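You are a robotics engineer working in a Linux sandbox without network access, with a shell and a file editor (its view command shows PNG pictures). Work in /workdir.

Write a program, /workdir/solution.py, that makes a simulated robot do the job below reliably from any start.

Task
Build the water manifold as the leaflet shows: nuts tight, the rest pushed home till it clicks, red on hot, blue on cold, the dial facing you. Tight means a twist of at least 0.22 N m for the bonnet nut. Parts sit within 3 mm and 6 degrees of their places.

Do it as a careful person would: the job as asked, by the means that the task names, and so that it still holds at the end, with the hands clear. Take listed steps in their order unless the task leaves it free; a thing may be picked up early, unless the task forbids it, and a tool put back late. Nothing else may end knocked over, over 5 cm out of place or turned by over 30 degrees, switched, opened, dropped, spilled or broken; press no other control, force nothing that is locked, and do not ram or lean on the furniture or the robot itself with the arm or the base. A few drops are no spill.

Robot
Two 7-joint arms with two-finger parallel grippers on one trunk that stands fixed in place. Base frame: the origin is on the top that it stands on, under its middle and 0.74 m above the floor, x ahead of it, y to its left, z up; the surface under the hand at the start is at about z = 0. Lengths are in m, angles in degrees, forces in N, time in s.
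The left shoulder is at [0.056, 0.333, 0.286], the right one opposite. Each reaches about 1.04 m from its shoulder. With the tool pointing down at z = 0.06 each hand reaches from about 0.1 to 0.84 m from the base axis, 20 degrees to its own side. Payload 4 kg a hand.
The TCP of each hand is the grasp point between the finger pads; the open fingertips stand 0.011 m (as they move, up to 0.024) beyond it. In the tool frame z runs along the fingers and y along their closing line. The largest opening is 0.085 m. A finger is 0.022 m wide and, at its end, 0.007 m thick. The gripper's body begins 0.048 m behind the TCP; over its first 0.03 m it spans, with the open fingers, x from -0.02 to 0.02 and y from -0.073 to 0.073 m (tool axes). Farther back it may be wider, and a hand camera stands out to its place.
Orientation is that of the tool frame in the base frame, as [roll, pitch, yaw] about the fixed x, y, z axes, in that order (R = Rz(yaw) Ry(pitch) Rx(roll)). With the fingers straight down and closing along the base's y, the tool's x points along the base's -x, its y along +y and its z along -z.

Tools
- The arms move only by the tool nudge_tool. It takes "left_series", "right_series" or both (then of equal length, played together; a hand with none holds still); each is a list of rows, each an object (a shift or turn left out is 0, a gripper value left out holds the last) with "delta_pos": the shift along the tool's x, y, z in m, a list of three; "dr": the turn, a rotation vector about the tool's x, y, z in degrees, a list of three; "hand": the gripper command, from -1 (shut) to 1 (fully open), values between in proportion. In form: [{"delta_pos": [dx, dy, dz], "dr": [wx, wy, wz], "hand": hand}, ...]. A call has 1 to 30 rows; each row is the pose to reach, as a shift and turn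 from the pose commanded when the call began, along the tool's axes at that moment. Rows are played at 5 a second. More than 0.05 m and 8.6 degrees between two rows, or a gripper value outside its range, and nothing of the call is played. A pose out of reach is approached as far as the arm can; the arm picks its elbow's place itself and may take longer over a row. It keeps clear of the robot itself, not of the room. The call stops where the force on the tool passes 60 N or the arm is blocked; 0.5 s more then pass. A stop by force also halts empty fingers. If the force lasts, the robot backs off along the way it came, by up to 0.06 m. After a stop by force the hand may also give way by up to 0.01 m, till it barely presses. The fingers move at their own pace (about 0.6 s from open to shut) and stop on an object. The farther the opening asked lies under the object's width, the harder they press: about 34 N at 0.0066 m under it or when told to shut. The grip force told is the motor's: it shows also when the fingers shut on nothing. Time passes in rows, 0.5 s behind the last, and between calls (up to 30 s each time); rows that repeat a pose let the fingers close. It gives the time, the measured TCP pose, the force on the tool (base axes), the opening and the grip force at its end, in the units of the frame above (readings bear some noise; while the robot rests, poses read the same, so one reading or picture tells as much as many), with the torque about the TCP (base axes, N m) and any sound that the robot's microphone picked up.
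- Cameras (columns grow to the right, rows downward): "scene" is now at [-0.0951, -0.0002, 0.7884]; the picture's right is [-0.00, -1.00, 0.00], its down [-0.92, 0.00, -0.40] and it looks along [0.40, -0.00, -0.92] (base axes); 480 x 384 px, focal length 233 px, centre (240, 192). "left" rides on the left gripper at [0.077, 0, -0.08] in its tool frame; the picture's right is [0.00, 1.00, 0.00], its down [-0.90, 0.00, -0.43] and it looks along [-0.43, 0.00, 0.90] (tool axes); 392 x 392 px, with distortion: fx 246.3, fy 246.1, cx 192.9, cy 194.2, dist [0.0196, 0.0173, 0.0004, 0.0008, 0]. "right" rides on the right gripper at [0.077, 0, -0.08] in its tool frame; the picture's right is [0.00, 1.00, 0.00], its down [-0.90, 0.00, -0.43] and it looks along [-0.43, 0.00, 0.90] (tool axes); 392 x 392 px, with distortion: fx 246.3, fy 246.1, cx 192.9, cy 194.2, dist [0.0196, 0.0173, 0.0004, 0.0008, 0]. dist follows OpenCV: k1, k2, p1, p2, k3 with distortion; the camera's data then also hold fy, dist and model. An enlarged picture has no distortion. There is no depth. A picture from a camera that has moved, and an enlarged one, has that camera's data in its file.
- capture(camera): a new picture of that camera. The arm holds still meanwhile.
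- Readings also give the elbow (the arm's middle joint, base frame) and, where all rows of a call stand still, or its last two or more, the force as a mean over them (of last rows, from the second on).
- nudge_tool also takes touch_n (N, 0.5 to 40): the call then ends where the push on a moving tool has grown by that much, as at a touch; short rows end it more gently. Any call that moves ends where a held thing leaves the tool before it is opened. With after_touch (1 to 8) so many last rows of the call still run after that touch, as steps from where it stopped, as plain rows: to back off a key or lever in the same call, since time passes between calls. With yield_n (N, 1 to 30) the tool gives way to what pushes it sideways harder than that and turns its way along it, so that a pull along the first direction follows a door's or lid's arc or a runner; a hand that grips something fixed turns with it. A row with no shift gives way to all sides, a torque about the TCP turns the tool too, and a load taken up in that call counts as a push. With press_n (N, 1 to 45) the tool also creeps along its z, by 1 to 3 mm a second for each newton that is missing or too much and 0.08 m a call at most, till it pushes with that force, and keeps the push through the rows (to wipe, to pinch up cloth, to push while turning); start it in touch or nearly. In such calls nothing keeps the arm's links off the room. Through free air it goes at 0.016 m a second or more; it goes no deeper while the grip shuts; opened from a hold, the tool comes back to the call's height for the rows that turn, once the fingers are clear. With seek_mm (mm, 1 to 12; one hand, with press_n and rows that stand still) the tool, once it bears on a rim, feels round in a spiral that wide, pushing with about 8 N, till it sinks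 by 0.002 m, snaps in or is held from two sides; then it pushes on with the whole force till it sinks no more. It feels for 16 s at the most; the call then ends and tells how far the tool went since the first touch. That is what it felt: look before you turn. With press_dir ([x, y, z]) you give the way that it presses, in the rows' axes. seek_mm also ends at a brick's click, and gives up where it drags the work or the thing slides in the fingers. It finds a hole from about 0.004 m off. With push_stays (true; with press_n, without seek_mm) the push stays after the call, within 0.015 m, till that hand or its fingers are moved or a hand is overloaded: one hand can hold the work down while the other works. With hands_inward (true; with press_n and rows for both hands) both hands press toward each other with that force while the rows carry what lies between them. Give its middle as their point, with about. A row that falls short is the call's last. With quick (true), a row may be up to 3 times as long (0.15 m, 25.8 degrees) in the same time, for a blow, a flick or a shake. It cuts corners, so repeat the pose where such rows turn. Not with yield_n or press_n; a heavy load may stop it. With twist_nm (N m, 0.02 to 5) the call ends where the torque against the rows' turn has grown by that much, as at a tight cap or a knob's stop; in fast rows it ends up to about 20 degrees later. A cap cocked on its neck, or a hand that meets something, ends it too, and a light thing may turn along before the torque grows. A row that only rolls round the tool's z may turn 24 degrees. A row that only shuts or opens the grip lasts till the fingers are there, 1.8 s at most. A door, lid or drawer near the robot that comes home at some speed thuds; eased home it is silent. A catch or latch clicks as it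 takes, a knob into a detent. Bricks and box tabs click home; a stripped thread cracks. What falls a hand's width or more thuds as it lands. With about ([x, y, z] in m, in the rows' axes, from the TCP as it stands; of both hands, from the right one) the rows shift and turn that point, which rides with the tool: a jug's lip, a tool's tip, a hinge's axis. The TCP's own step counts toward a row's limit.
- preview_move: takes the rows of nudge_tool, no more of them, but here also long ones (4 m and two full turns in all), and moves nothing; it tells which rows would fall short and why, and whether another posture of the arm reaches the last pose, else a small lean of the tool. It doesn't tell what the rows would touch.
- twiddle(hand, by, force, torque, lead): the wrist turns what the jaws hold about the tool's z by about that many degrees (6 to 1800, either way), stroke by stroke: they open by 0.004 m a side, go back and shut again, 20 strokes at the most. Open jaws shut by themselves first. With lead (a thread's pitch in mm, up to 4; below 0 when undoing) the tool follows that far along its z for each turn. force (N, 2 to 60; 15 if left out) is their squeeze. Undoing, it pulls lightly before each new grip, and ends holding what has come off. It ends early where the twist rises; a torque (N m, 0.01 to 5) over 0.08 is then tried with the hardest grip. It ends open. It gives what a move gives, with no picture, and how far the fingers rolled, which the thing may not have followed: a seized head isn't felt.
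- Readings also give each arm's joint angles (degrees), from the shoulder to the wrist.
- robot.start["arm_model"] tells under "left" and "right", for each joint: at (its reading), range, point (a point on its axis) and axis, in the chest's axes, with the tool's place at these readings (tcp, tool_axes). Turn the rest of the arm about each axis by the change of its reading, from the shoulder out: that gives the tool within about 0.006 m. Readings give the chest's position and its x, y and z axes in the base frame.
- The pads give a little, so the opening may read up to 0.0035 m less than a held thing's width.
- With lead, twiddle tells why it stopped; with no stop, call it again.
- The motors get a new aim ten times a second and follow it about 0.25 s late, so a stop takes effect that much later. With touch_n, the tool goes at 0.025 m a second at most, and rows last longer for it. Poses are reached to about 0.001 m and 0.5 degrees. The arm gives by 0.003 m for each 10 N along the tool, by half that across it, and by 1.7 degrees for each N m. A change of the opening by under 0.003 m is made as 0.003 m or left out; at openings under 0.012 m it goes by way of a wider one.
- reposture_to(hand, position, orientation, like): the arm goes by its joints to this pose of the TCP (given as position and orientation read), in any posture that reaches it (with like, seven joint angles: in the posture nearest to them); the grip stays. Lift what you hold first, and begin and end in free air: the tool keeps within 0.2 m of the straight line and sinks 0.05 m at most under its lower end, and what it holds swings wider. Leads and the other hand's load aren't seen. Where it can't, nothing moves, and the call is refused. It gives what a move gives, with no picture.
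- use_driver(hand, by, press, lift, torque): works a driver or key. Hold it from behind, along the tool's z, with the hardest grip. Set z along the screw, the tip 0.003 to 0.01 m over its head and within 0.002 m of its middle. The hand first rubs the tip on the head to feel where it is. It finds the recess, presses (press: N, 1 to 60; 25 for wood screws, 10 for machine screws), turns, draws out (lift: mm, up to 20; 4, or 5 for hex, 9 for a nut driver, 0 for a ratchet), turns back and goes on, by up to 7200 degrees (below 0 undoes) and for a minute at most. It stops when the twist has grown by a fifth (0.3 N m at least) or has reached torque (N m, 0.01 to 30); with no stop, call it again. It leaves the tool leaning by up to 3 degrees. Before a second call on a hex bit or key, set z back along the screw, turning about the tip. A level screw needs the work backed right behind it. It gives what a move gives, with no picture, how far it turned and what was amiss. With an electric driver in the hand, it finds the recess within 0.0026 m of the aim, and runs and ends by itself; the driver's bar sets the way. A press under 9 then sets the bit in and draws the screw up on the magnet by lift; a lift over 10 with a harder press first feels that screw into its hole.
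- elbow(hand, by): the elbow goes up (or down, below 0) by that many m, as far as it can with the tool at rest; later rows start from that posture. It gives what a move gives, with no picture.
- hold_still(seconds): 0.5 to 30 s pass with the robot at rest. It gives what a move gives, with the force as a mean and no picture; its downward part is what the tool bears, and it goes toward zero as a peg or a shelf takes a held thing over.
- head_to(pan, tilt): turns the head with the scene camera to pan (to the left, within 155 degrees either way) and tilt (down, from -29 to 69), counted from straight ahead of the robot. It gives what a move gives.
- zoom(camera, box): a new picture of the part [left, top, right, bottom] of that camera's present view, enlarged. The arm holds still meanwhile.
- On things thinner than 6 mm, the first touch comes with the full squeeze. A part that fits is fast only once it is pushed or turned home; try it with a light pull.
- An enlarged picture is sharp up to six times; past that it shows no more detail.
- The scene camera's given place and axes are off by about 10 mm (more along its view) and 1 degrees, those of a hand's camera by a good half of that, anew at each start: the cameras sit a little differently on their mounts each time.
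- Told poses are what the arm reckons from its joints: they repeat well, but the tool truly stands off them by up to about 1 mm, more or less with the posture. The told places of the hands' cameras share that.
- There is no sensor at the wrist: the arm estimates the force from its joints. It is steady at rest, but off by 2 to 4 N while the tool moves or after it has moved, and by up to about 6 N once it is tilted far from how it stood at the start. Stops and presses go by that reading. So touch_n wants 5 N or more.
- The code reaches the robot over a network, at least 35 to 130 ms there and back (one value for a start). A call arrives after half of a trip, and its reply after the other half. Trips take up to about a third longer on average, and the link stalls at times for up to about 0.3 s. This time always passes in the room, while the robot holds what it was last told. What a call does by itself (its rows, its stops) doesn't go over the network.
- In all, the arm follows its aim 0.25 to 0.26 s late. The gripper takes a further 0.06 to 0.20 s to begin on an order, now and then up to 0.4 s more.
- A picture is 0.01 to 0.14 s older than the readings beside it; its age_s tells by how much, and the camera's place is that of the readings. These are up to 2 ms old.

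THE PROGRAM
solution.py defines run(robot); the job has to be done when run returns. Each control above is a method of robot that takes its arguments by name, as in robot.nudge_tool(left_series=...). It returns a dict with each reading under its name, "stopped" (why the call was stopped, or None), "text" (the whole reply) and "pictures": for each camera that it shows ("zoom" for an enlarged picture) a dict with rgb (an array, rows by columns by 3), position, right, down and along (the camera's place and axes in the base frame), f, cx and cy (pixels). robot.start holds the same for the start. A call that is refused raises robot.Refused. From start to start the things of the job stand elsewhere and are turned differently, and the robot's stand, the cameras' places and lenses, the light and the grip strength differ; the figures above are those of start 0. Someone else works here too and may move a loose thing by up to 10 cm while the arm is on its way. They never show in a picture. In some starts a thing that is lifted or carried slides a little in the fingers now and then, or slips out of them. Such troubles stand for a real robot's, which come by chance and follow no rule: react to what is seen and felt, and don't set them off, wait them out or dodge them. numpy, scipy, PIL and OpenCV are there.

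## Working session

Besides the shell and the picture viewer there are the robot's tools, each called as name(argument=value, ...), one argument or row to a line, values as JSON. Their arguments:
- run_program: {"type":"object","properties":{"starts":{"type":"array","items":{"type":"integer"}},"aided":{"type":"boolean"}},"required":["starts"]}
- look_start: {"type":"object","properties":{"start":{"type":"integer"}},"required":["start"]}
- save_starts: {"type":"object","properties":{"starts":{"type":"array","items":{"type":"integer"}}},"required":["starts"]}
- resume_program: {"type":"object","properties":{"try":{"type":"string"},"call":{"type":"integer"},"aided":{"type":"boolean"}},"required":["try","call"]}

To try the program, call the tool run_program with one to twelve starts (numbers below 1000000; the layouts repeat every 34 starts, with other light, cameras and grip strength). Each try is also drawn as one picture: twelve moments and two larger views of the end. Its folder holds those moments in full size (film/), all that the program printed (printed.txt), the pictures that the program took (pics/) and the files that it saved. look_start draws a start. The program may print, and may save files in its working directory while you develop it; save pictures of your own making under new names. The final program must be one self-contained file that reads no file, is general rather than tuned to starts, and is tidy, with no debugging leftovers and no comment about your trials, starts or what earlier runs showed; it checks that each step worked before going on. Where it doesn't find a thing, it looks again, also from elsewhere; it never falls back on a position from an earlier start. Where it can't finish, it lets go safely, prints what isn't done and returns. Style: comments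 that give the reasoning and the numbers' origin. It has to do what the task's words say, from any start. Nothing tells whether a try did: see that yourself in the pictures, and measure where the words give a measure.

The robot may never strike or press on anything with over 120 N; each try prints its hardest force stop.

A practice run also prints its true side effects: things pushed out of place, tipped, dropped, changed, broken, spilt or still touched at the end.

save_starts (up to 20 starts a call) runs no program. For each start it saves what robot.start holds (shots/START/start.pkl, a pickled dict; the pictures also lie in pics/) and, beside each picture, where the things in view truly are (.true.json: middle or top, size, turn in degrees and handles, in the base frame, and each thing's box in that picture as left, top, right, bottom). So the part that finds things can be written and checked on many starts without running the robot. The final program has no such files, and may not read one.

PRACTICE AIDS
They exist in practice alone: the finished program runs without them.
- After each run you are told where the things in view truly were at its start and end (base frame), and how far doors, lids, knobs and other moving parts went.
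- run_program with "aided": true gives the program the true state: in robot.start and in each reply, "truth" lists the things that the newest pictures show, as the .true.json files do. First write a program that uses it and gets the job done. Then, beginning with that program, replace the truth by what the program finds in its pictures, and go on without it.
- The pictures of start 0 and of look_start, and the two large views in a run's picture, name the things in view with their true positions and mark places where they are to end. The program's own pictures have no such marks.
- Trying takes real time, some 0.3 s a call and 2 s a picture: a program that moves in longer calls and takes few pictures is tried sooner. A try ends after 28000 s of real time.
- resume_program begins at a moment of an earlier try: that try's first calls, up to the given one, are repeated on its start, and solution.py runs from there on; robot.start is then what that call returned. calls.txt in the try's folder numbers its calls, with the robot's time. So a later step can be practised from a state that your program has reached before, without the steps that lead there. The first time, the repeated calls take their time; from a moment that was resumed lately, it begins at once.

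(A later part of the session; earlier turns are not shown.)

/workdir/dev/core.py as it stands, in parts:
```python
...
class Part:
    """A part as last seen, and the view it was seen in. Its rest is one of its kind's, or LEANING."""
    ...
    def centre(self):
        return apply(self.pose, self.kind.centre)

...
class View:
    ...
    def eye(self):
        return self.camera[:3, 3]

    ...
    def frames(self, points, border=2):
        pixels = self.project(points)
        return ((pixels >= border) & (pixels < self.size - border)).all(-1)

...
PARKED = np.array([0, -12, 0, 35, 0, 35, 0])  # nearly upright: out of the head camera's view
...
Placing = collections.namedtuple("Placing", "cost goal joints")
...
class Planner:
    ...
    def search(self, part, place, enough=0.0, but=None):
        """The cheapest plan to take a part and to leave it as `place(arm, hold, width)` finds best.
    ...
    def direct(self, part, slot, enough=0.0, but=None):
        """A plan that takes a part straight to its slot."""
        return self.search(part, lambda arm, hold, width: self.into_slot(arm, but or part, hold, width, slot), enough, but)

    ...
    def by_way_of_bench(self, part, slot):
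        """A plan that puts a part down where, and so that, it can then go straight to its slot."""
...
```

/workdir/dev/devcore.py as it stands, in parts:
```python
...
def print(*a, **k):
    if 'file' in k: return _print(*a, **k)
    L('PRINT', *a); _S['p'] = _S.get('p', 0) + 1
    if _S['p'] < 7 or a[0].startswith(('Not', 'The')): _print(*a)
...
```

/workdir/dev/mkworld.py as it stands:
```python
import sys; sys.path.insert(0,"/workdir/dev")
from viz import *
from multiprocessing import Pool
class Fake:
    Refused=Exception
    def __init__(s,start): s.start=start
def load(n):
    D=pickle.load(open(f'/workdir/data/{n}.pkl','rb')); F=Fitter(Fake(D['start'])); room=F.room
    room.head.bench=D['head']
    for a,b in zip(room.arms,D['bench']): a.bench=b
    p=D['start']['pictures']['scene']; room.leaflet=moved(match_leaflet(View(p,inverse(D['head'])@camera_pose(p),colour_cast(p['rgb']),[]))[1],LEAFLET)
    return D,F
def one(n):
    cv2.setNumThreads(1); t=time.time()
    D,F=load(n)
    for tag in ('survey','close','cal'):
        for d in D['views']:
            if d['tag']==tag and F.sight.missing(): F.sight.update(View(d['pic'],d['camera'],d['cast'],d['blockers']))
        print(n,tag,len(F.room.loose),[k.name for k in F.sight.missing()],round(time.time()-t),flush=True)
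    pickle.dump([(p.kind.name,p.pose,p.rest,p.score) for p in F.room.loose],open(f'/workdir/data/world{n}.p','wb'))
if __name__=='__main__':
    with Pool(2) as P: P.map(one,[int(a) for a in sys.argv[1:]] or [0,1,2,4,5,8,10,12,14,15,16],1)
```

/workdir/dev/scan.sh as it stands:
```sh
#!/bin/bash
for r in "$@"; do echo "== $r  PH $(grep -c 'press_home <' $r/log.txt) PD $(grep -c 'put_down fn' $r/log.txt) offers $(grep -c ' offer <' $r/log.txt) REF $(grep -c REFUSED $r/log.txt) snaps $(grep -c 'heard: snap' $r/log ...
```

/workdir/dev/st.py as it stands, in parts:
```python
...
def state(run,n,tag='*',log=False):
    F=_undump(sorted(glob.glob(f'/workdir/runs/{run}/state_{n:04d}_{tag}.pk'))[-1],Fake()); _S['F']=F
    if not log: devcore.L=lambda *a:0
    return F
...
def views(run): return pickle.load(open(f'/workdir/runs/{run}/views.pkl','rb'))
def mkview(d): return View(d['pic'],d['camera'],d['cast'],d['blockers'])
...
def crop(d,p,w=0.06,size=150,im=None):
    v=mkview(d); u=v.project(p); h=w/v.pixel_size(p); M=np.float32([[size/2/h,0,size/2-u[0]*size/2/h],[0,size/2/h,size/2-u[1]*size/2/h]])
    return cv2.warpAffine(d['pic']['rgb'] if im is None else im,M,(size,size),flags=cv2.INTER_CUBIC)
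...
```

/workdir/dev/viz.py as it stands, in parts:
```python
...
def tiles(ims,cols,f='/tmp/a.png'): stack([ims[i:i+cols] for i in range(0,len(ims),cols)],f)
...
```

run_program(
  starts=[6,7,8,9,11,12],
  aided=true,
)

```text
start 6: the program ran to its end; ended at 1379 s after 408 calls; force stops 0; side effects: none; picture: runs/027_start6/film.png
truly, at the start (base frame, m): valve cartridge middle [0.221, 0.202, 0.026], turned -138.0 degrees; valve cartridge middle [0.515, 0.262, 0.026], turned -83.0 degrees; valve cartridge middle [0.511, -0.312, 0.026], turned -128.0 degrees; valve cartridge middle [0.108, -0.236, 0.026], turned 80.0 degrees; bonnet nut middle [0.049, 0.189, 0.008], turned -139.0 degrees; red pipe stub middle [0.238, -0.157, 0.016], turned -90.0 degrees; bonnet nut middle [0.398, 0.535, 0.008], turned 128.0 degrees; red valve wheel middle [0.355, -0.423, 0.01], turned -47.0 degrees; red pipe stub middle [0.238, 0.249, 0.016], turned -90.0 degrees; bonnet nut middle [0.268, 0.036, 0.008], turned -24.0 degrees; blue pipe stub middle [0.238, -0.201, 0.016], turned -90.0 degrees; bonnet nut middle [0.181, -0.274, 0.008], turned 176.0 degrees; blue valve wheel middle [0.349, -0.221, 0.01], turned -104.0 degrees; blue pipe stub middle [0.238, 0.293, 0.016], turned -90.0 degrees; hammer arrester middle [0.508, 0.342, 0.013], turned 45.0 degrees; hammer arrester middle [0.47, -0.398, 0.013], turned 114.0 degrees
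truly, at the end (base frame, m): valve cartridge middle [0.375, 0.18, 0.088], turned 128.0 degrees; bonnet nut middle [0.095, 0.275, 0.019], turned -168.0 degrees; red pipe stub middle [0.238, -0.157, 0.016], turned -90.0 degrees; bonnet nut middle [0.375, 0.18, 0.082], turned -35.0 degrees; red valve wheel middle [0.355, -0.423, 0.01], turned -47.0 degrees; red pipe stub middle [0.238, 0.249, 0.016], turned -90.0 degrees; bonnet nut middle [0.375, 0.113, 0.082], turned 171.0 degrees; blue pipe stub middle [0.238, -0.201, 0.016], turned -90.0 degrees; bonnet nut middle [0.375, -0.023, 0.082], turned 7.0 degrees; blue valve wheel middle [0.349, -0.221, 0.01], turned -104.0 degrees; blue pipe stub middle [0.238, 0.293, 0.016], turned -90.0 degrees; hammer arrester middle [0.508, 0.342, 0.013], turned 45.0 degrees; hammer arrester middle [0.47, -0.398, 0.013], turned 114.0 degrees; pressure gauge middle [0.195, -0.352, 0.011], turned -117.0 degrees
Setback: a bonnet nut slipped out of the fingers.
Setback: the right arm was stopped: stopped (right hand): the held thing left the tool; the commanded pose is now the measured one.
Setback: a bonnet nut slipped out of the fingers.
Setback: no bonnet nut is to be found.
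Setback: no bonnet nut is to be found.
Setback: no bonnet nut is to be found.
Not done: the bonnet nut at y = -135 mm, the red valve wheel at y = 135 mm, the red valve wheel at y = 68 mm, the blue valve wheel at y = -68 mm, the blue valve wheel at y = -135 mm, the red pipe stub at y = 135 mm, the red pipe stub at y = 68 mm, the blue pipe stub at y = -68 mm, the blue pipe stub at y = -135 mm, the hammer arrester at y = 200 mm, the hammer arrester at y = -200 mm, the pressure gauge at y = -3 mm.
calls 408 clock 1367 real 843

start 7: the program ran to its end; ended at 1376 s after 397 calls; force stops 0; side effects: none; picture: runs/027_start7/film.png
truly, at the start (base frame, m): valve cartridge middle [0.44, 0.134, 0.026], turned -103.0 degrees; valve cartridge middle [0.445, 0.056, 0.026], turned -117.0 degrees; valve cartridge middle [0.315, -0.546, 0.026], turned 144.0 degrees; bonnet nut middle [0.485, 0.373, 0.008], turned 90.0 degrees; red valve wheel middle [0.166, 0.374, 0.01], turned -139.0 degrees; red pipe stub middle [0.238, -0.257, 0.016], turned -90.0 degrees; bonnet nut middle [0.128, 0.237, 0.008], turned -119.0 degrees; red valve wheel middle [0.246, -0.052, 0.01], turned -172.0 degrees; red pipe stub middle [0.238, 0.149, 0.016], turned -90.0 degrees; bonnet nut middle [0.222, -0.409, 0.008], turned 88.0 degrees; blue valve wheel middle [0.171, 0.071, 0.01], turned 20.0 degrees; blue pipe stub middle [0.238, -0.301, 0.016], turned -90.0 degrees; bonnet nut middle [0.314, -0.487, 0.008], turned -29.0 degrees; blue valve wheel middle [0.006, -0.203, 0.01], turned -105.0 degrees; blue pipe stub middle [0.238, 0.193, 0.016], turned -90.0 degrees; hammer arrester middle [0.606, 0.258, 0.013], turned 25.0 degrees
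truly, at the end (base frame, m): valve cartridge middle [0.374, 0.08, 0.088], turned 115.0 degrees; valve cartridge middle [0.375, 0.013, 0.088], turned 98.0 degrees; bonnet nut middle [0.375, 0.08, 0.082], turned -81.0 degrees; red valve wheel middle [0.374, 0.08, 0.112], turned 70.0 degrees; red pipe stub middle [0.299, 0.013, 0.046], turned 90.0 degrees; bonnet nut middle [0.375, 0.013, 0.082], turned 71.0 degrees; red valve wheel middle [0.375, 0.013, 0.112], turned 44.0 degrees; red pipe stub middle [0.299, 0.08, 0.046], turned 90.0 degrees; blue valve wheel middle [0.375, -0.123, 0.112], turned -125.0 degrees; blue pipe stub middle [0.299, -0.19, 0.046], turned 90.0 degrees; bonnet nut middle [0.375, -0.19, 0.082], turned 150.0 degrees; blue valve wheel middle [0.375, -0.189, 0.112], turned -91.0 degrees; blue pipe stub middle [0.299, -0.123, 0.046], turned 90.0 degrees; hammer arrester middle [0.375, 0.145, 0.111], turned 53.0 degrees; hammer arrester middle [0.443, -0.068, 0.013], turned -172.0 degrees; pressure gauge middle [0.582, -0.459, 0.011], turned 137.0 degrees
Setback: the fingers did not get hold of a bonnet nut.
Setback: no way was found to fetch the hammer arrester at y = -200 mm.
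Setback: no way was found to fetch the hammer arrester at y = -200 mm.
Setback: no way was found to fetch the hammer arrester at y = -200 mm.
Setback: no way was found to fetch the hammer arrester at y = -200 mm.
Setback: no way was found to fetch the hammer arrester at y = -200 mm.
Not done: the hammer arrester at y = -200 mm, the pressure gauge at y = -3 mm.
calls 397 clock 1376 real 876

start 8: the program ran to its end; ended at 1553 s after 498 calls; force stops 0; side effects: none; picture: runs/027_start8/film.png
truly, at the start (base frame, m): valve cartridge middle [0.32, 0.322, 0.026], turned -164.0 degrees; valve cartridge middle [0.328, -0.233, 0.026], turned -56.0 degrees; valve cartridge middle [0.467, -0.042, 0.026], turned -137.0 degrees; bonnet nut middle [0.576, 0.393, 0.008], turned 164.0 degrees; red valve wheel middle [0.17, 0.371, 0.01], turned 89.0 degrees; red pipe stub middle [0.238, -0.157, 0.016], turned -90.0 degrees; bonnet nut middle [0.453, 0.287, 0.008], turned 103.0 degrees; red valve wheel middle [0.167, -0.339, 0.01], turned 13.0 degrees; red pipe stub middle [0.238, 0.249, 0.016], turned -90.0 degrees; bonnet nut middle [0.236, -0.025, 0.008], turned 129.0 degrees; blue valve wheel middle [0.042, 0.177, 0.01], turned -136.0 degrees; blue pipe stub middle [0.238, -0.201, 0.016], turned -90.0 degrees; bonnet nut middle [0.489, -0.226, 0.008], turned -101.0 degrees; blue valve wheel middle [0.254, -0.355, 0.01], turned -147.0 degrees; blue pipe stub middle [0.238, 0.293, 0.016], turned -90.0 degrees; hammer arrester middle [0.458, 0.175, 0.013], turned -16.0 degrees
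truly, at the end (base frame, m): valve cartridge middle [0.375, 0.114, 0.088], turned 116.0 degrees; bonnet nut middle [0.375, 0.18, 0.082], turned 73.0 degrees; red valve wheel middle [0.374, 0.18, 0.112], turned -61.0 degrees; red pipe stub middle [0.299, 0.113, 0.046], turned -90.0 degrees; bonnet nut middle [0.375, 0.113, 0.082], turned -68.0 degrees; red valve wheel middle [0.375, 0.114, 0.112], turned -133.0 degrees; red pipe stub middle [0.299, 0.18, 0.046], turned 90.0 degrees; bonnet nut middle [0.375, -0.023, 0.082], turned -36.0 degrees; blue valve wheel middle [0.375, -0.023, 0.112], turned 73.0 degrees; blue pipe stub middle [0.299, -0.09, 0.046], turned -90.0 degrees; bonnet nut middle [0.375, -0.09, 0.082], turned 90.0 degrees; blue valve wheel middle [0.375, -0.09, 0.112], turned 142.0 degrees; blue pipe stub middle [0.299, -0.023, 0.046], turned 90.0 degrees; hammer arrester middle [0.375, 0.245, 0.111], turned 99.0 degrees; hammer arrester middle [0.375, -0.155, 0.111], turned -94.0 degrees; pressure gauge middle [0.375, 0.042, 0.107], turned -90.0 degrees
Setback: the left arm was stopped: stopped (left hand): the held thing left the tool; the commanded pose is now the measured one.
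Setback: a valve cartridge slipped out of the fingers.
Setback: a hammer arrester slipped out of the fingers.
The dial is 0.3 degrees from facing the front.
The manifold is built.
calls 498 clock 1553 real 902

start 9: the program ran to its end; ended at 2198 s after 683 calls; force stops 0; side effects: none; picture: runs/027_start9/film.png
truly, at the start (base frame, m): valve cartridge middle [0.134, 0.038, 0.026], turned -113.0 degrees; valve cartridge middle [0.434, 0.365, 0.026], turned 129.0 degrees; valve cartridge middle [0.428, -0.057, 0.026], turned 135.0 degrees; valve cartridge middle [0.386, -0.157, 0.026], turned -110.0 degrees; bonnet nut middle [0.445, 0.285, 0.008], turned 168.0 degrees; red valve wheel middle [0.22, 0.406, 0.01], turned -91.0 degrees; red pipe stub middle [0.188, -0.207, 0.016], turned -90.0 degrees; bonnet nut middle [0.184, 0.335, 0.008], turned -43.0 degrees; red valve wheel middle [0.111, -0.104, 0.01], turned -165.0 degrees; red pipe stub middle [0.188, 0.199, 0.016], turned -90.0 degrees; bonnet nut middle [0.037, -0.188, 0.008], turned -6.0 degrees; blue pipe stub middle [0.188, -0.251, 0.016], turned -90.0 degrees; bonnet nut middle [0.166, -0.317, 0.008], turned 105.0 degrees; blue valve wheel middle [0.545, -0.332, 0.01], turned -132.0 degrees; blue pipe stub middle [0.188, 0.243, 0.016], turned -90.0 degrees; hammer arrester middle [0.426, 0.196, 0.013], turned 116.0 degrees
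truly, at the end (base frame, m): valve cartridge middle [0.325, 0.13, 0.088], turned -21.0 degrees; valve cartridge middle [0.325, -0.073, 0.088], turned -11.0 degrees; bonnet nut middle [0.325, 0.063, 0.082], turned 74.0 degrees; red valve wheel middle [0.325, 0.13, 0.112], turned 116.0 degrees; red pipe stub middle [0.249, 0.063, 0.046], turned 90.0 degrees; bonnet nut middle [0.325, 0.13, 0.082], turned 148.0 degrees; red valve wheel middle [0.324, 0.063, 0.112], turned 128.0 degrees; red pipe stub middle [0.249, 0.13, 0.046], turned 90.0 degrees; bonnet nut middle [0.325, -0.073, 0.082], turned -173.0 degrees; blue valve wheel middle [0.325, -0.073, 0.112], turned 107.0 degrees; blue pipe stub middle [0.249, -0.14, 0.046], turned 90.0 degrees; bonnet nut middle [0.325, -0.14, 0.082], turned -62.0 degrees; blue valve wheel middle [0.325, -0.14, 0.112], turned 78.0 degrees; blue pipe stub middle [0.249, -0.073, 0.046], turned 90.0 degrees; hammer arrester middle [0.325, 0.195, 0.111], turned 83.0 degrees; hammer arrester middle [0.325, -0.205, 0.111], turned 52.0 degrees
Setback: the fingers did not get hold of a blue valve wheel.
The dial is 0.8 degrees from facing the front.
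The manifold is built.
calls 683 clock 2198 real 1222

start 11: the program ran to its end; ended at 1468 s after 465 calls; force stops 0; side effects: none; picture: runs/027_start11/film.png
truly, at the start (base frame, m): valve cartridge middle [0.185, 0.028, 0.026], turned -14.0 degrees; valve cartridge middle [0.202, 0.242, 0.026], turned -138.0 degrees; valve cartridge middle [0.322, -0.374, 0.026], turned 7.0 degrees; bonnet nut middle [0.193, 0.315, 0.008], turned 39.0 degrees; red valve wheel middle [0.502, 0.13, 0.01], turned -12.0 degrees; red pipe stub middle [0.238, -0.257, 0.016], turned -90.0 degrees; bonnet nut middle [0.264, -0.006, 0.008], turned 177.0 degrees; red valve wheel middle [0.256, -0.199, 0.01], turned 178.0 degrees; red pipe stub middle [0.238, 0.149, 0.016], turned -90.0 degrees; bonnet nut middle [0.477, -0.294, 0.008], turned 62.0 degrees; blue pipe stub middle [0.238, -0.301, 0.016], turned -90.0 degrees; bonnet nut middle [0.261, -0.136, 0.008], turned -30.0 degrees; blue valve wheel middle [0.267, -0.5, 0.01], turned 178.0 degrees; blue pipe stub middle [0.238, 0.193, 0.016], turned -90.0 degrees; hammer arrester middle [0.425, 0.423, 0.013], turned -89.0 degrees; hammer arrester middle [0.476, -0.212, 0.013], turned 75.0 degrees
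truly, at the end (base frame, m): red valve wheel middle [0.375, 0.08, 0.112], turned -162.0 degrees; red pipe stub middle [0.299, 0.013, 0.046], turned 90.0 degrees; red valve wheel middle [0.375, 0.013, 0.112], turned 89.0 degrees; red pipe stub middle [0.299, 0.08, 0.046], turned -90.0 degrees; bonnet nut middle [0.375, -0.19, 0.082], turned -106.0 degrees; blue valve wheel middle [0.376, -0.123, 0.112], turned 159.0 degrees; blue pipe stub middle [0.299, -0.19, 0.046], turned 90.0 degrees; bonnet nut middle [0.375, -0.123, 0.082], turned 163.0 degrees; blue valve wheel middle [0.375, -0.19, 0.112], turned -166.0 degrees; blue pipe stub middle [0.299, -0.123, 0.046], turned -90.0 degrees; hammer arrester middle [0.375, 0.145, 0.111], turned 83.0 degrees; hammer arrester middle [0.375, -0.255, 0.111], turned -35.0 degrees; pressure gauge middle [0.375, -0.058, 0.107], turned -90.0 degrees
The dial is 0.4 degrees from facing the front.
The manifold is built.
calls 465 clock 1468 real 842

start 12: the program ran to its end; ended at 1453 s after 452 calls; force stops 0; side effects: none; picture: runs/027_start12/film.png
truly, at the start (base frame, m): valve cartridge middle [0.154, 0.212, 0.026], turned 124.0 degrees; valve cartridge middle [0.235, 0.617, 0.026], turned 29.0 degrees; valve cartridge middle [0.076, -0.052, 0.026], turned 125.0 degrees; valve cartridge middle [0.517, -0.109, 0.026], turned 62.0 degrees; bonnet nut middle [0.487, 0.28, 0.008], turned 73.0 degrees; red valve wheel middle [0.071, 0.174, 0.01], turned 70.0 degrees; red pipe stub middle [0.238, -0.057, 0.016], turned -90.0 degrees; red valve wheel middle [0.318, -0.263, 0.01], turned 28.0 degrees; red pipe stub middle [0.238, 0.349, 0.016], turned -90.0 degrees; bonnet nut middle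 [0.253, 0.231, 0.008], turned -164.0 degrees; blue pipe stub middle [0.238, -0.101, 0.016], turned -90.0 degrees; bonnet nut middle [0.227, 0.1, 0.008], turned -21.0 degrees; blue valve wheel middle [0.117, -0.182, 0.01], turned 77.0 degrees; blue pipe stub middle [0.238, 0.393, 0.016], turned -90.0 degrees; hammer arrester middle [0.293, 0.492, 0.013], turned 142.0 degrees; hammer arrester middle [0.595, -0.229, 0.013], turned 22.0 degrees
truly, at the end (base frame, m): valve cartridge middle [0.376, 0.28, 0.088], turned 166.0 degrees; bonnet nut middle [0.375, 0.213, 0.082], turned -94.0 degrees; red valve wheel middle [0.376, 0.28, 0.112], turned -83.0 degrees; red pipe stub middle [0.299, 0.213, 0.046], turned 90.0 degrees; bonnet nut middle [0.375, 0.28, 0.082], turned -171.0 degrees; red valve wheel middle [0.375, 0.213, 0.112], turned -118.0 degrees; red pipe stub middle [0.299, 0.28, 0.046], turned -90.0 degrees; bonnet nut middle [0.375, 0.077, 0.082], turned 28.0 degrees; blue valve wheel middle [0.375, 0.077, 0.112], turned 129.0 degrees; blue pipe stub middle [0.299, 0.01, 0.046], turned -90.0 degrees; bonnet nut middle [0.375, 0.01, 0.082], turned 173.0 degrees; blue valve wheel middle [0.375, 0.01, 0.112], turned -57.0 degrees; blue pipe stub middle [0.299, 0.077, 0.046], turned 90.0 degrees; hammer arrester middle [0.375, 0.345, 0.111], turned -99.0 degrees; hammer arrester middle [0.375, -0.055, 0.111], turned -36.0 degrees; pressure gauge middle [0.375, 0.142, 0.107], turned -90.0 degrees
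The dial is 0.2 degrees from facing the front.
The manifold is built.
calls 452 clock 1453 real 833
```

```bash
cd /workdir; dev/scan.sh runs/027_*
```

```text
== runs/027_start11  PH 3 PD 2 offers 21 REF 2 snaps 11 nuts 720 366 720 355 720 374 720 376  
== runs/027_start12  PH 3 PD 1 offers 19 REF 0 snaps 11 nuts 720 366 720 374 720 372 720 371  
== runs/027_start6  PH 0 PD 0 offers 8 REF 1 snaps 0 nuts 720 353 720 380 720 368  thud 
283: 142    443   274  PRINT Setback: a bonnet nut slipped out of the fingers.
313: 155    469   288  PRINT Setback: the right arm was stopped: stopped (right hand): the held thing left the tool; the commanded pose is now the mea
314: 155    469   288  PRINT Setback: a bonnet nut slipped out of the fingers.
633: 408   1367   842  PRINT Setback: no bonnet nut is to be found.
638: 408   1367   842  PRINT Setback: no bonnet nut is to be found.
643: 408   1367   842  PRINT Setback: no bonnet nut is to be found.
648: 408   1367   842  PRINT Setback: no bonnet nut is to be found.
653: 408   1367   842  PRINT Setback: no bonnet nut is to be found.
658: 408   1367   843  PRINT Setback: no bonnet nut is to be found.
663: 408   1367   843  PRINT Setback: no bonnet nut is to be found.
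668: 408   1367   843  PRINT Setback: no bonnet nut is to be found.
673: 408   1367   843  PRINT Setback: no bonnet nut is to be found.
== runs/027_start7  PH 2 PD 0 offers 17 REF 0 snaps 9 nuts 720 368 720 361 720 366 720 371  
381: 191    746   469  PRINT Setback: the fingers did not get hold of a bonnet nut.
819: 394   1340   791  PRINT Setback: no way was found to fetch the hammer arrester at y = -200 mm.
824: 394   1340   795  PRINT Setback: no way was found to fetch the hammer arrester at y = -200 mm.
829: 394   1340   798  PRINT Setback: no way was found to fetch the hammer arrester at y = -200 mm.
834: 394   1340   801  PRINT Setback: no way was found to fetch the hammer arrester at y = -200 mm.
839: 394   1340   805  PRINT Setback: no way was found to fetch the hammer arrester at y = -200 mm.
844: 394   1340   808  PRINT Setback: no way was found to fetch the hammer arrester at y = -200 mm.
849: 394   1340   811  PRINT Setback: no way was found to fetch the hammer arrester at y = -200 mm.
854: 394   1340   814  PRINT Setback: no way was found to fetch the hammer arrester at y = -200 mm.
859: 394   1340   818  PRINT Setback: no way was found to fetch the hammer arrester at y = -200 mm.
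864: 394   1340   824  PRINT Setback: no way was found to fetch the hammer arrester at y = -200 mm.
869: 394   1340   828  PRINT Setback: no way was found to fetch the hammer arrester at y = -200 mm.
== runs/027_start8  PH 2 PD 1 offers 26 REF 0 snaps 11 nuts 720 370 720 359 720 380 720 375  thud 
210: 111    291   199  PRINT Setback: the left arm was stopped: stopped (left hand): the held thing left the tool; the commanded pose is now the measu
211: 111    291   199  PRINT Setback: a valve cartridge slipped out of the fingers.
847: 399   1355   786  PRINT Setback: a hammer arrester slipped out of the fingers.
== runs/027_start9  PH 2 PD 1 offers 19 REF 3 snaps 11 nuts 720 385 720 349 720 378 720 369  
546: 277   1070   621  PRINT Setback: the fingers did not get hold of a blue valve wheel.
```

```bash
cd /workdir && sed -n 262,345p runs/027_start6/log.txt | grep -v -E "like moved|=local|local_shift|=measure|measure_hold" | cut -c1-190; ls runs/027_start7 | grep state | tr '\n' ' '
```

```text
 129    324   209    . nudge l n16 {'touch_n': 8} p[ -0.3 134.3 105.4] gap 52.0 f[-0.3  1.1  0.9]
 130    374   238    . twidd l n0 {'by': 720} p[  0.3 135.1 103.1] gap 55.1 f[-1.2  2.   0.6] fingers rolled: 720.0
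 131    414   263    . twidd l n0 {'by': 720} p[  0.3 135.2 101.3] gap 55.1 f[ 0.5  1.1 -0.5] fingers rolled: 353.0 stopped: the twist at the wrist rose to the torque asked for
 132    417   264    . nudge l n8  p[  0.3 134.7 171.4] gap 55.1 f[-0.4  2.4  0. ]
 132    417   264  take_stock (bonnet nut, bonnet nut, bonnet nut)
 132    417   264  =take_stock  missing []
 132    417   264  next_move (<nut@68>, <nut@-68>, <nut@-135>)
 132    417   264  =next_move (Plan(0.6 right <bonnet nut upright [-325.9  144.5    7.5] s0.88> w38 tilt 15/15), <nut@68>) 
 132    417   264  pick Plan(0.6 right <bonnet nut upright [-325.9  144.5    7.5] s0.88> w38 tilt 15/15)
 132    417   264    travel left [[ -15.8  283.9 1151. ] z[0.85, 0.0, 0.53]] arr(7,)
 134    422   266    travel right [[-314.7  125.3   95.1] z[-0.13, 0.22, -0.97]] arr(7,) arr(0, 3)
 137    435   270    . view right pick
 138    436   270    . nudge r n3  p[-314.1  125.4   94.9] gap 54.4 f[1.3 0.3 0.3]
 139    440   271    . nudge r n16 {'touch_n': 8} p[-322.8  141.3   27.6] gap 54.4 f[ 0.6 -0.5  0.3]
 140    441   272    . nudge r n2  p[-322.8  141.3   27.8] gap 37.1 f[ 0.8 -0.4 -0. ]
 140    441   272    hold_at_rest Plan(0.6 right <bonnet nut upright [-325.5  144.6    7.5] s0.83> w38 tilt 15/15)
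 141    441   273      . view right hold_at_rest
 141    441   273      judge settle bonnet nut moved [ 0.6 -0.3  0. ] turned [0. 0. 0.] score 0.89 seen 0.99
 141    441   273    =hold_at_rest Held([[ 3.7  0.3 27.8] z[-0.26, 0.0, -0.97]] n65 True) 
 142    443   274    . nudge r n6  p[-314.2  125.5  107.8] gap 23.1 f[ 1.6 -0.4 -2. ] stopped in row 6 (right hand): the held thing left the tool; the commanded pose is now the measured one
 142    443   274  !pick: a bonnet nut slipped out of the fingers
 142    443   274  PRINT Setback: a bonnet nut slipped out of the fingers.
 142    443   274  take_stock (bonnet nut, bonnet nut, bonnet nut)
 142    443   274    survey
 142    443   274      travel right [[ -16.1 -375.4 1150.5] z[0.85, -0.0, 0.53]] arr(7,)
 145    449   277      . view scene survey
 145    449   278    =survey  missing []
 145    449   278  =take_stock  missing []
 145    449   278  next_move (<nut@68>, <nut@-68>, <nut@-135>)
 145    449   278  =next_move (Plan(0.7 right <bonnet nut upright [-343.9  155.1    7.5] s0.89> w38 tilt 15/15), <nut@68>) 
 145    449   278  pick Plan(0.7 right <bonnet nut upright [-343.9  155.1    7.5] s0.89> w38 tilt 15/15)
 145    449   278    travel right [[-328.1  139.5   95.1] z[-0.18, 0.18, -0.97]] arr(7,) arr(0, 3)
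 149    457   282    . view right pick
 150    458   282    . nudge r n3  p[-327.9  139.5   96.2] gap 53.7 f[ 2.  -0.6 -1.1]
 151    462   284    . nudge r n17 {'touch_n': 8} p[-340.2  152.8   27.2] gap 53.7 f[ 0.8 -1.6 -0.3]
 152    464   285    . nudge r n2  p[-340.2  152.6   27. ] gap 38.1 f[ 0.7 -1.6  0.3]
 152    464   285    hold_at_rest Plan(0.7 right <bonnet nut upright [-343.4  155.3    7.5] s0.83> w38 tilt 15/15)
 153    464   285      . view right hold_at_rest
 153    464   285      judge settle bonnet nut moved [ 0.6 -0.4  0. ] turned [0. 0. 0.] score 0.90 seen 1.00
 153    464   285    =hold_at_rest Held([[ 3.5  0.2 27. ] z[-0.25, -0.01, -0.97]] n64 True) 
 154    466   286    . nudge r n6  p[-326.9  139.8  106.6] gap 38.1 f[ 0.4 -0.9 -1.4]
 154    466   286  =pick True 
 154    466   286  put_in <nut@68>
 154    466   286    offer <nut@68> (0, 0)
 154    466   286      carry fn 0.0512 [   0.    0. 1000.]
 154    466   286        travel right [[  2.6  65.5 153. ] z[-0.18, 0.18, -0.97]] arr(7,) arr(57, 3)
 155    469   288          . repos r n0  p[-85.5  87.7 179.3] gap 0.0 f[ 0.7 -1.2 -1.3] heard: thud stopped (right hand): the held thing left the tool; the commanded pose is now the measured
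 155    469   288        !travel: the right arm was stopped: stopped (right hand): the held thing left the tool; the commanded pose is now the measured one
 155    469   288      !carry: the right arm was stopped: stopped (right hand): the held thing left the tool; the commanded pose is now the measured one
 155    469   288    !offer: the right arm was stopped: stopped (right hand): the held thing left the tool; the commanded pose is now the measured one
 155    469   288  !put_in: the right arm was stopped: stopped (right hand): the held thing left the tool; the commanded pose is now the measured one
 155    469   288  PRINT Setback: the right arm was stopped: stopped (right hand): the held thing left the tool; the commanded pose is now the measured one.
 155    469   288  PRINT Setback: a bonnet nut slipped out of the fingers.
 155    469   288  take_stock (bonnet nut, bonnet nut, bonnet nut)
 155    469   288    survey
 155    469   288      travel right [[ -16.1 -375.4 1150.5] z[0.85, -0.0, 0.53]] arr(7,)
 157    473   290      . view scene survey
 158    473   292      . view scene survey
 159    473   296      . view scene survey
 160    473   298      . view scene survey
 161    473   300      . view scene survey
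 162    473   301      . view scene survey
 162    473   304    =survey  missing ['bonnet nut']
 162    473   304    look_closer
 162    473   305      travel right [[-203.6  174.   160.3] z[-0.3, 0.17, -0.94]] arr(7,) arr(0, 3)
 165    490   308      . view right look_closer
 165    490   309    =look_closer  missing ['bonnet nut']
 165    490   309    look_closer
 165    490   310      travel right [[-313.4   69.   160.3] z[-0.34, 0.0, -0.94]] arr(7,) arr(0, 3)
 167    494   311      . view right look_closer
 167    494   311    =look_closer  missing ['bonnet nut']
 167    494   311    look_closer
 167    494   311      travel right [[-113.4 -506.   160.3] z[-0.34, 0.0, -0.94]] arr(7,) arr(0, 3)
 170    500   314      . view right look_closer
 170    500   314    =look_closer  missing ['bonnet nut']
 170    500   314    look_closer
 170    500   315      travel right [[ -16.1 -375.4 1150.5] z[0.85, -0.0, 0.53]] arr(7,)
 173    509   318      travel left [[-236.  -128.6  148.5] z[-0.17, 0.3, -0.94]] arr(7,) arr(0, 3)
 176    516   320      . view left look_closer
 176    516   321    =look_closer  missing ['bonnet nut']
 176    516   321    look_closer
 176    516   321      travel left [[-449.   378.6  148.5] z[0.17, -0.3, -0.94]] arr(7,) arr(0, 3)
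 181    529   326      . view left look_closer
 181    529   327    =look_closer  missing ['bonnet nut']
state_0041_adv.pk state_0059_adv.pk state_0074_adv.pk state_0093_adv.pk state_0109_adv.pk state_0127_adv.pk state_0133_adv.pk state_0151_adv.pk state_0157_adv.pk state_0175_adv.pk state_0181_adv.pk state_0191_adv.pk state_0191_fail.pk state_0206_adv.pk state_0212_adv.pk state_0218_adv.pk state_0238_adv.pk state_0245_adv.pk state_0262_adv.pk state_0280_adv.pk state_0301_adv.pk state_0308_adv.pk state_0324_adv.pk state_0342_adv.pk state_0360_adv.pk state_0377_adv.pk state_0394_adv.pk state_0394_fail.pk 
```

```bash
cd /workdir && cat src/3b_finder.py; sed -n 200,270p src/3_vision.py
```

```text
# ------------------------------------------------------------------------------------------------
# Finding loose parts: a patch of colour or a ring suggests one, and its model then has to fit.
# ------------------------------------------------------------------------------------------------

# Larger parts come first, so that the gauge's brass neck is not taken for a cartridge.
TELLTALES = ((COPPER, ("hammer arrester", "pressure gauge")), (RED, ("red pipe stub", "red valve wheel")),
             (BLUE, ("blue pipe stub", "blue valve wheel")), (BRASS, ("valve cartridge",)))
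# Parts score about 0.8 (19 in 20 of them over 0.62); stains and pieces of other parts under 0.6.
FOUND, PERHAPS, STILL_THERE = 0.62, 0.5, 0.42
STEEP = 0.5  # the sine of the lowest angle from which parts are told apart


def colour_score(view, kind, poses, shown=True):
    """For each pose, how well the picture has the part's materials where they belong (0 to 1)."""
    points, normals, materials = kind.skin
    placed = apply(poses, points)
    facing = (normals @ poses[:, :3, :3].transpose(0, 2, 1) * unit(view.eye - placed)).sum(-1)
    weight = np.maximum(facing - 0.25, 0) * shown
    value = weight * view.material_at(view.project(placed), materials)
    groups = materials == np.setdiff1d(materials, ANY)[:, None]
    weight, value = weight @ groups.T, value @ groups.T
    worth = np.minimum(weight, 3)  # each material counts alike, unless hardly any of it shows
    return (value / np.maximum(weight, 1e-6) * worth).sum(1) / np.maximum(worth.sum(1), 1e-6)


def colour_spill(view, kind, pose, others):
    """How much of a part's bright colours lies just outside its outline, against what lies inside.
    A wrong guess that covers only a piece of some part has much of it."""
    colours = np.intersect1d(kind.skin[2], (RED, BLUE, COPPER, BRASS))
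    if not len(colours):
        return 0.0
    centre, solids = apply(pose, kind.centre), moved(pose, kind.solids)
    across = np.arange(-kind.radius - 0.01, kind.radius + 0.01, 1.5 * MM)
    plane = np.stack(np.meshgrid(across, across), -1).reshape(-1, 2) @ align(Z, centre - view.eye)[:3, :2].T
    behind = view.eye + (centre + plane - view.eye) * 1.5
    blur = MM + 1.5 * view.pixel_size(centre)
    inside = hidden(solids, view.eye, behind, skin=-blur)
    halo = hidden(solids, view.eye, behind, skin=-blur - 7 * MM) & ~inside
    halo[halo] = ~hidden(others, view.eye, behind[halo], skin=-blur)
    amount = view.material_at(view.project(behind)[:, None], colours).max(1) * view.frames(behind)
    return amount[halo].sum() / max(amount[inside].sum(), 1)


def right_face(view, pose):
    """Whether the face of a wheel that shows is the one that its pose says (0.6 to 1). The cap on its
    top is lighter than the plastic round it, by 0.3 or more; the bore in its underside is darker."""
    facing = unit(view.eye - pose[:3, 3]) @ pose[:3, 2]
    if abs(facing) < 0.4:
        return 1.0
    middle, ring = (cv2.remap(view.colours, np.float32(view.project(circle(pose, radius, 19 * (facing > 0), 12)[0]))[None],
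                              None, cv2.INTER_LINEAR)[..., 0].mean() for radius in (2.5, 11))
    return 0.6 + 0.4 * float(step((middle - ring) * np.sign(facing), 0.12, 0.16))


def judge(views, kind, pose, ways, others):
    """Fits a part in the given ways, with other things' solids about. Returns its pose, a score from
    its edges and its colours in the first view, and how much of it shows."""
    view, blockers = views[0], FIXTURES + others
    pose, edges, share_seen = fit_edges(views, kind, pose, ways, blockers)
    shown = view.shows(apply(pose, kind.skin[0]), blockers + moved(pose, kind.solids))
    colours = colour_score(view, kind, pose[None], shown)[0]
    spill = colour_spill(view, kind, pose, MANIFOLD + LABELS + others)
    face = right_face(view, pose) if kind.family == "wheel" else 1
    return pose, edges * math.sqrt(colours) * face / (1 + spill), share_seen


def in_plain_view(view, kind, pose, border=2, steep=STEEP):
    """Whether a part there is wholly in the picture, and seen from high enough."""
    return view.frames(apply(pose, kind.hull), border).all() and unit(view.eye - pose[:3, 3])[2] > steep


def has_heading(kind, pose):
    """Whether turning a resting part about the upright makes any difference."""
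    return not kind.round or abs(pose[2, 2]) < 0.9


def settle(views, guess, doubt, others):
    """The part that fits best within about `doubt` m of a guess, or None if too little of it shows."""
    kind, pose = guess.kind, guess.pose
    if guess.rest == LEANING:
        turns = pose[:3, :2 if kind.round else 3].T
        ways = freedoms((X, Y), turns, doubt, doubt / MM * 2.5) + freedoms([Z], (), doubt / 2)
    else:
        ways = freedoms((X, Y), [Z] if has_heading(kind, pose) else [], doubt, doubt / MM * 1.5)
    pose, score, share_seen = judge(views, kind, pose, ways, others)
    part = Part(kind, pose, guess.rest, score, views[0])
    # Parts that have fallen over, lean, or lie on the woodwork are rare, and need better proof.
    part.score *= 0.92 ** ((part.rest not in kind.usual) + (part.rest == LEANING) + (part.level > 0.012))
    return part if share_seen > 0.5 else None


def on_supports(view, pixel, height):
    """The points that a pixel may show, if it is this high over something to rest on, with the
    level of that. Near the edge of the board there are two answers."""
    for level in np.array((BLOCK_TOP, BOARD_TOP, CRADLE_TOP, 0)) * MM:
        point = view.at_height(pixel, level + height)
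        if level == 0 or support(point) == level:
            yield point, level


def resting_guesses(view, kind, rest, material, pixel):
    """Resting parts that would show that material at a pixel: the one that suits the colours best,
    and for a lying part the best one that points the other way."""
    spots = apply(kind.rests[rest], kind.skin[0][kind.skin[2] == material])
    yaws = np.arange(0, 360 if has_heading(kind, kind.rests[rest]) else 1, 10)
    for point, level in on_supports(view, pixel, spots[:, 2].mean()):
        resting = shift(Z * level) @ kind.rests[rest]
        trials = np.array([(*(point[:2] - x * np.array([math.cos(a), math.sin(a)])), math.degrees(a))
                           for a in np.radians(yaws) for x in np.linspace(spots[:, 0].min(), spots[:, 0].max(), 15)])

        def score(rows):
            return colour_score(view, kind, level_poses(rows) @ resting)

        scores = score(trials)
        opposed = abs(wrapped(trials[:, 2] - trials[scores.argmax(), 2])) > 90
        for k in {scores.argmax(), (scores + opposed * (kind.family != "stub")).argmax()}:
            best = trials[k] + climb(lambda t, _: score(trials[k] + t), np.array([0.006, 0.006, 8]), rounds=3, samples=40)
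            if score(best[None])[0] > 0.45:
                # Colours hardly tell which way a standing gauge faces; its edges will.
                for yaw in range(0, 180 if rest == "upright" and not kind.round else 1, 20):
                    yield Part(kind, level_poses(best[None])[0] @ turn(Z, yaw) @ resting, rest)


def leaning_guesses(view, kind, material, pixel):
    """The same for parts that lean in any way, with their lowest point on a support. The colours
    leave much open, so the best of several unlike guesses are all given."""
    chance = np.random.default_rng(0)
    turns = Rotation.random(4000, random_state=0).as_matrix()
    anchors = chance.choice(kind.skin[0][kind.skin[2] == material][:, 2:], len(turns)) * Z

    def posed(turns, anchors, pixels, level):
        offsets = (turns @ anchors[..., None])[..., 0]
        heights = level + offsets[:, 2:] - (turns[:, 2] @ kind.hull.T).min(1, keepdims=True)
        poses = np.tile(np.eye(4), (len(turns), 1, 1))
        poses[:, :3, :3], poses[:, :3, 3] = turns, view.at_height(pixels, heights) - offsets
        return poses

    for _, level in on_supports(view, pixel, 0.015):
        poses = posed(turns, anchors, pixel[None], level)
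        scores = colour_score(view, kind, poses)
        for _ in range(8):
            k = scores.argmax()
            scores[norm(poses[:, :3, :3] - turns[k])[:, 2 if kind.round else 1:].max(1) < 0.6] = 0

            def varied(trials):
                turned = Rotation.from_rotvec(trials[:, 2:], degrees=True).as_matrix() @ turns[k]
                return posed(turned, anchors[k], pixel + trials[:, :2] / view.pixel_size(poses[k, :3, 3]), level)

            best = varied(climb(lambda t, _: colour_score(view, kind, varied(t)), np.array([0.004, 0.004, 8, 8, 8]),
                                rounds=4, samples=50)[None])
            # Seen end on, a long part would fit any round spot of its colour.
            end_on = kind.radius > 0.025 and abs(unit(view.eye - best[0, :3, 3]) @ best[0, :3, 2]) > 0.85
            if colour_score(view, kind, best)[0] > 0.55 and not end_on:
                yield Part(kind, best[0])


def ring_spots(view):
    """Pixels that may show the middle of a nut. The picture is redrawn as seen from straight above
    at the height of a nut's top, one pixel a millimetre, and searched for its two rims."""
    corners = view.at_height(np.array([(0, 0), (0, 1), (1, 0), (1, 1)]) * view.size, 0.015) / MM
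    low = np.maximum(corners.min(0)[:2], (BENCH_X[0], BENCH_Y[0]))
    high = np.minimum(corners.max(0)[:2], (BENCH_X[1], BENCH_Y[1]))
    if (high - low).min() < 45:
        return []
    plane = np.stack(np.meshgrid(np.arange(low[0], high[0]), np.arange(low[1], high[1]), [15]), -1)[:, :, 0] * MM
    pixels = np.float32(view.project(plane))
    light = cv2.GaussianBlur(cv2.remap(view.colours[..., 0], pixels, None, cv2.INTER_LINEAR,
                                       borderMode=cv2.BORDER_REPLICATE), (0, 0), 0.8)
    down, across = np.gradient(light)
    slope = (across + 1j * down) ** 2  # squared, so that light on dark and dark on light count alike
    slope /= abs(slope) + 0.04 ** 2
    spot = np.add.outer(1j * np.arange(-22, 23), np.arange(-22, 23))
    response = 0
    for radius in (7.5, 18.3):
        ring = np.exp(-(abs(spot) - radius) ** 2 / 2 + 2j * np.angle(spot))
        ring /= 2 * abs(ring).sum()
        response += cv2.filter2D(slope.real, -1, ring.real) + cv2.filter2D(slope.imag, -1, ring.imag)
    peaks = (response > 0.25) & (response == cv2.dilate(response, np.ones((21, 21))))
    return pixels[peaks][np.argsort(-response[peaks])]


def find_parts(view, known, leaflet, missing, thorough):
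    """The loose parts in a view that are not among the known ones. Rare rests are tried only for
    the kinds that are missing, and leaning only in a thorough search. For those kinds, doubtful
    fits are given too."""
    found, doubtful = [], []

    def unexplained(pixels):
        """The pixels that show the bench, and neither the manifold nor a known part on it."""
        ground, tops = view.at_height(pixels, 0), view.at_height(pixels, CARTRIDGE_HEIGHT)
        solids = MANIFOLD + LABELS + [solid for part in known + found for solid in part.solids]
        return pixels[on_bench(ground) & (unit(view.eye - ground)[:, 2] > STEEP)
                      & ~hidden(solids, view.eye, ground, skin=-2.5 * MM) & ~hidden(leaflet, view.eye, tops)]

    def plausible(part):
        # The border shows that it isn't the end of something larger.
        supported = part.rest == LEANING or abs(support(part.centre) - part.level) < MM
        return (supported and part.score > (PERHAPS if part.kind in missing else FOUND) and in_plain_view(view, part.kind, part.pose, 0.008 / part.pixel)
                and not part.overlaps(FIXTURES + leaflet))

    def accept(*rounds):
        """Takes the best of the guesses. Later rounds are spared once one fits beyond doubt."""
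        others, parts = leaflet + [solid for part in known + found for solid in part.solids], []
        for guesses in rounds:
            fits = [settle([view], g, 3 * MM, others) for g in guesses if in_plain_view(view, g.kind, g.pose)]
            parts += [part for part in fits if part and plausible(part)]
            if any(part.score > 0.75 for part in parts):
                break
        for part in sorted(parts, key=lambda part: -part.score)[:1]:
            (found if part.score > FOUND else doubtful).append(part)

    def rest_rounds(kinds):
        return ([(kind, rest) for kind in kinds for rest in kind.usual],
                [(kind, rest) for kind in kinds if kind in missing for rest in kind.rests if rest not in kind.usual])

    pixel_size = view.pixel_size(view.at_height(view.size / 2, 0))
    stride = max(1, int(2 * MM / pixel_size))
    for material, names in TELLTALES:
        kinds = [KINDS[name] for name in names]
        soft = cv2.GaussianBlur(view.materials[..., material], (0, 0), max(0.6, 2 * MM / pixel_size))[::stride, ::stride]
        pixels = np.argwhere(soft > 0.3)[np.argsort(-soft[soft > 0.3], kind="stable"), ::-1] * float(stride)
        for attempt in range(20):
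            pixels = unexplained(pixels)
            if not len(pixels):
                break
            accept(*((guess for kind, rest in rests for guess in resting_guesses(view, kind, rest, material, pixels[0]))
                     for rests in rest_rounds(kinds)),
                   (guess for kind in kinds if thorough and attempt < 4 and kind in missing
                    for guess in leaning_guesses(view, kind, material, pixels[0])))
            pixels = pixels[norm(pixels - pixels[0]) > 15 * MM / pixel_size]
    nut = KINDS["bonnet nut"]
    for pixel in ring_spots(view)[:16]:
        if len(unexplained(pixel[None])):
            flat = [Part(nut, shift((*point[:2], level)) @ nut.rests[rest], rest)
                    for point, level in on_supports(view, pixel, 0.015) for rest in ("upright", "inverted")]
            accept(flat[::2], flat[1::2] * (nut in missing),
                   [Part(nut, shift(Z * 0.004) @ guess.pose) for guess in flat if thorough and nut in missing])
    return found + [part for part in doubtful if not any(part.overlaps(sure.solids) for sure in found)]


        for _ in range(4):
            trust = weight / (1 + (offset - slope @ change) ** 2)
            change = np.linalg.solve(slope.T * trust @ slope + 2 * np.eye(len(freedoms)),
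                                     slope.T @ (trust * offset) - 2 * amounts)
        amounts = amounts + change
    # An edge is confirmed within 0.6 mm, which is how well the models fit, or within a pixel.
    pose, confirmed = displaced(amounts), []
    for match in matches:
        near = max(1, round(0.6 * MM / match.view.pixel_size(apply(pose, model.centre))))
        confirmed.append(EdgeMatch(match.view, model, pose, blockers).profiles(near)[0].max(1))
    return pose, float(np.concatenate(confirmed).mean()), max(m.share_seen for m in matches)


def freedoms(shifts=(), turns=(), length=0.0, degrees=0.0):
    """Shifts along and turns about the given directions, for fit_edges."""
    return ([[*(np.asarray(d) * length), 0, 0, 0] for d in shifts]
            + [[0, 0, 0, *(np.asarray(d) * degrees)] for d in turns])


def level_poses(trials):
    """Poses from rows of x, y and a turn about z."""
    cos, sin = np.cos(np.radians(trials[:, 2])), np.sin(np.radians(trials[:, 2]))
    poses = np.tile(np.eye(4), (len(trials), 1, 1))
    poses[:, 0, 0], poses[:, 0, 1], poses[:, 1, 0], poses[:, 1, 1] = cos, -sin, sin, cos
    poses[:, :2, 3] = trials[:, :2]
    return poses


def match_bench_colours(view, guesses, spread):
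    """The level pose of the fixtures, near one of the guesses, that suits the colours best."""
    points, materials = BENCH_MODEL.patches

    def score(trials, blur):
        soft = cv2.GaussianBlur(view.materials, (0, 0), max(0.5, blur / view.pixel_size(where)))
        total = []
        for chunk in np.array_split(trials, 1 + len(trials) // 3000):
            pixels = np.rint(view.project(apply(level_poses(chunk), points))).astype(int)
            inside = ((pixels >= 0) & (pixels < view.size)).all(-1)
            u, v = np.moveaxis(np.clip(pixels, 0, view.size - 1), -1, 0)
            total.append(np.where(inside, soft[v, u, materials], 0.15).mean(1))
        return np.concatenate(total)

    where = np.append(guesses[:, :2].mean(0), 0)
    results = []
    for guess in guesses[np.argsort(-score(guesses, 0.6 * spread[0]))[:4]]:
        best = guess + climb(lambda t, left: score(guess + t, 0.5 * spread[0] * left), np.array(spread))
        results.append((score(best[None], 0)[0], level_poses(best[None])[0]))
    return max(results, key=lambda r: r[0])


def match_leaflet(view):
    """How clearly the leaflet shows, and its pose. Its foot and lower sides are bright inside and
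    darker outside, where the bench is."""
    rim = np.array([(0, y, 0) for y in range(-200, 201, 14)]
                   + [(0, side * LEAFLET_HALF, z) for side in (1, -1) for z in range(10, 131, 8)]) * MM
    inward = np.where(rim[:, 2:] > 0, -np.sign(rim * Y), Z) * 4 * MM
    light = np.ascontiguousarray(view.colours[..., 0])

    def score(trials):
        poses = level_poses(trials) @ LEAFLET_LEAN
        inside, outside = (cv2.remap(light, np.float32(view.project(apply(poses, points))), None, cv2.INTER_LINEAR,
                                     borderMode=cv2.BORDER_REPLICATE) for points in (rim + inward, rim - inward))
        return np.clip(inside - outside, -0.5, 0.5).mean(1)

    guesses = np.array(list(itertools.product(np.arange(0.06, 0.28, 0.005), np.arange(-0.2, 0.2, 0.005),
                                              np.arange(-12, 13, 1.5))))
    best = guesses[np.concatenate([score(chunk) for chunk in np.array_split(guesses, 8)]).argmax()]
    best = (best + climb(lambda trials, _: score(best + trials), np.array([0.004, 0.004, 1])))[None]
    return score(best)[0], level_poses(best)[0]
```

```bash
cd /workdir && cat dev/why.py | head -50; dev/py <<'E'
for n in (41,394):
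    F=state('027_start7',n,'adv'); room=F.room
    print(n,[D_(p) for p in room.loose if p.kind.family in('arrester','gauge')], D_(room.leaflet[0][0]))
F=state('027_start7',41,'adv'); room=F.room; P=F.planner
part=[p for p in room.loose if p.kind.family=='arrester' and abs(p.centre[1])<0.05][0]
print(D_(part.pose))
ahead=[Part(s.kind,s.pose) for ss in F.steps[:4] for s in ss]
slot=F.steps[4][1]
import time
for name,fit in (('now',[]),('ahead',ahead)):
    room.fitted=fit; t=time.time()
    print(name,D_(P.search(part, lambda *_: Placing(0, np.eye(4), PARKED))),D_(P.direct(part,slot)),D_(P.by_way_of_bench(part,slot)),time.time()-t)
V=views('027_start7')['views']
p=part.centre
ims=[crop(d,p,0.15,300) for d in V if mkview(d).frames(p[None],20)[0]]
print(len(ims)); tiles(ims[:4]+ims[-4:],4)
E
```

```text
import sys; sys.path.insert(0,"/workdir/dev")
from mkworld import *
def why(F,part,top=4):
    room=F.room; G=list(grasps(part)); tools=np.array([g.tool for g in G]); rows=[]
    for arm in room.arms:
        j,c=room.best_postures(arm,tools@shift(-Z*APPROACH),tools,shift(Z*LIFT)@tools); sol=room.obstacles(arm,part)
        print(' ',arm.name,'postures',np.isfinite(c).sum(),'of',len(c))
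        for k in np.flatnonzero(np.isfinite(c)):
            g=G[k]; T=np.array([g.tool@shift(-Z*APPROACH*s) for s in (0,.15,.35,.65,1)]+[shift(Z*LIFT*s)@g.tool for s in (.2,.5,1)])
            r=room.hand_room(T,g.width+0.005,sol); rows.append((r.min(),arm,g,T[r.argmin()],r.argmin(),c[k],sol))
    for r,arm,g,T,i,c,sol in sorted(rows,key=lambda r:-r[0])[:top]:
        P,need=hand_cloud(round(g.width/MM+5)); d=np.array([distance([s],apply(T,P))-need for s in sol]); si,pi=np.unravel_index(d.argmin(),d.shape)
        print(f'  {arm.name} room {r*1000:.1f} stage {i} cost {c:.1f} toolz {g.tool[:3,2].round(2)} hand pt {(P[pi]*1000).round()} need {need[pi]*1000:.0f} solid {(sol[si][0][:3,3]*1000).round()} {(sol[si][1]*1000).round()}')
if __name__=='__main__':
  for n,c,step in ((1,(-0.136,-0.202),3),(4,(-0.137,0.204),3),(4,(-0.137,0.247),3),(8,(0.083,0.13),4)):
    D,F=load(n); room=F.room; S=leaflet_steps(); room.fitted=[Part(s.kind,s.pose) for st in S[:step] for s in st]; done={p.kind for p in room.fitted}
    room.loose=[Part(KINDS[k],p,r,s) for k,p,r,s in pickle.load(open(f'/workdir/data/world{n}.p','rb')) if KINDS[k] not in done]
    part=min(room.loose,key=lambda p:norm(p.centre[:2]-c)); print(n,part.kind.name,part.centre,[apply(inverse(a.bench),a.shoulder).round(3) for a in room.arms],inverse(room.arms[0].bench)[:3,3],room.link.readings['head pan, tilt']); why(F,part)
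41 ['<hammer arrester lying [ 67.2422 -12.9831  13.    ] s0.77>', '<pressure gauge face down [ 205.904  -404.0003   11.    ] s0.85>', '<hammer arrester lying [230.331 311.692  13.   ] s0.82>'] [[220.3096 -42.1611 116.3237] z[0.5, -0.05, 0.87]]
394 ['<hammer arrester lying [ 67.2422 -12.9831  13.    ] s0.77>', '<pressure gauge face down [ 205.904  -404.0003   11.    ] s0.85>'] [[220.3096 -42.1611 116.3237] z[0.5, -0.05, 0.87]]
[[62.078  34.7383 13.    ] z[0.11, -0.99, 0.0]]
now None None None 3.8156578540802
ahead None None None 4.877809047698975
27
```

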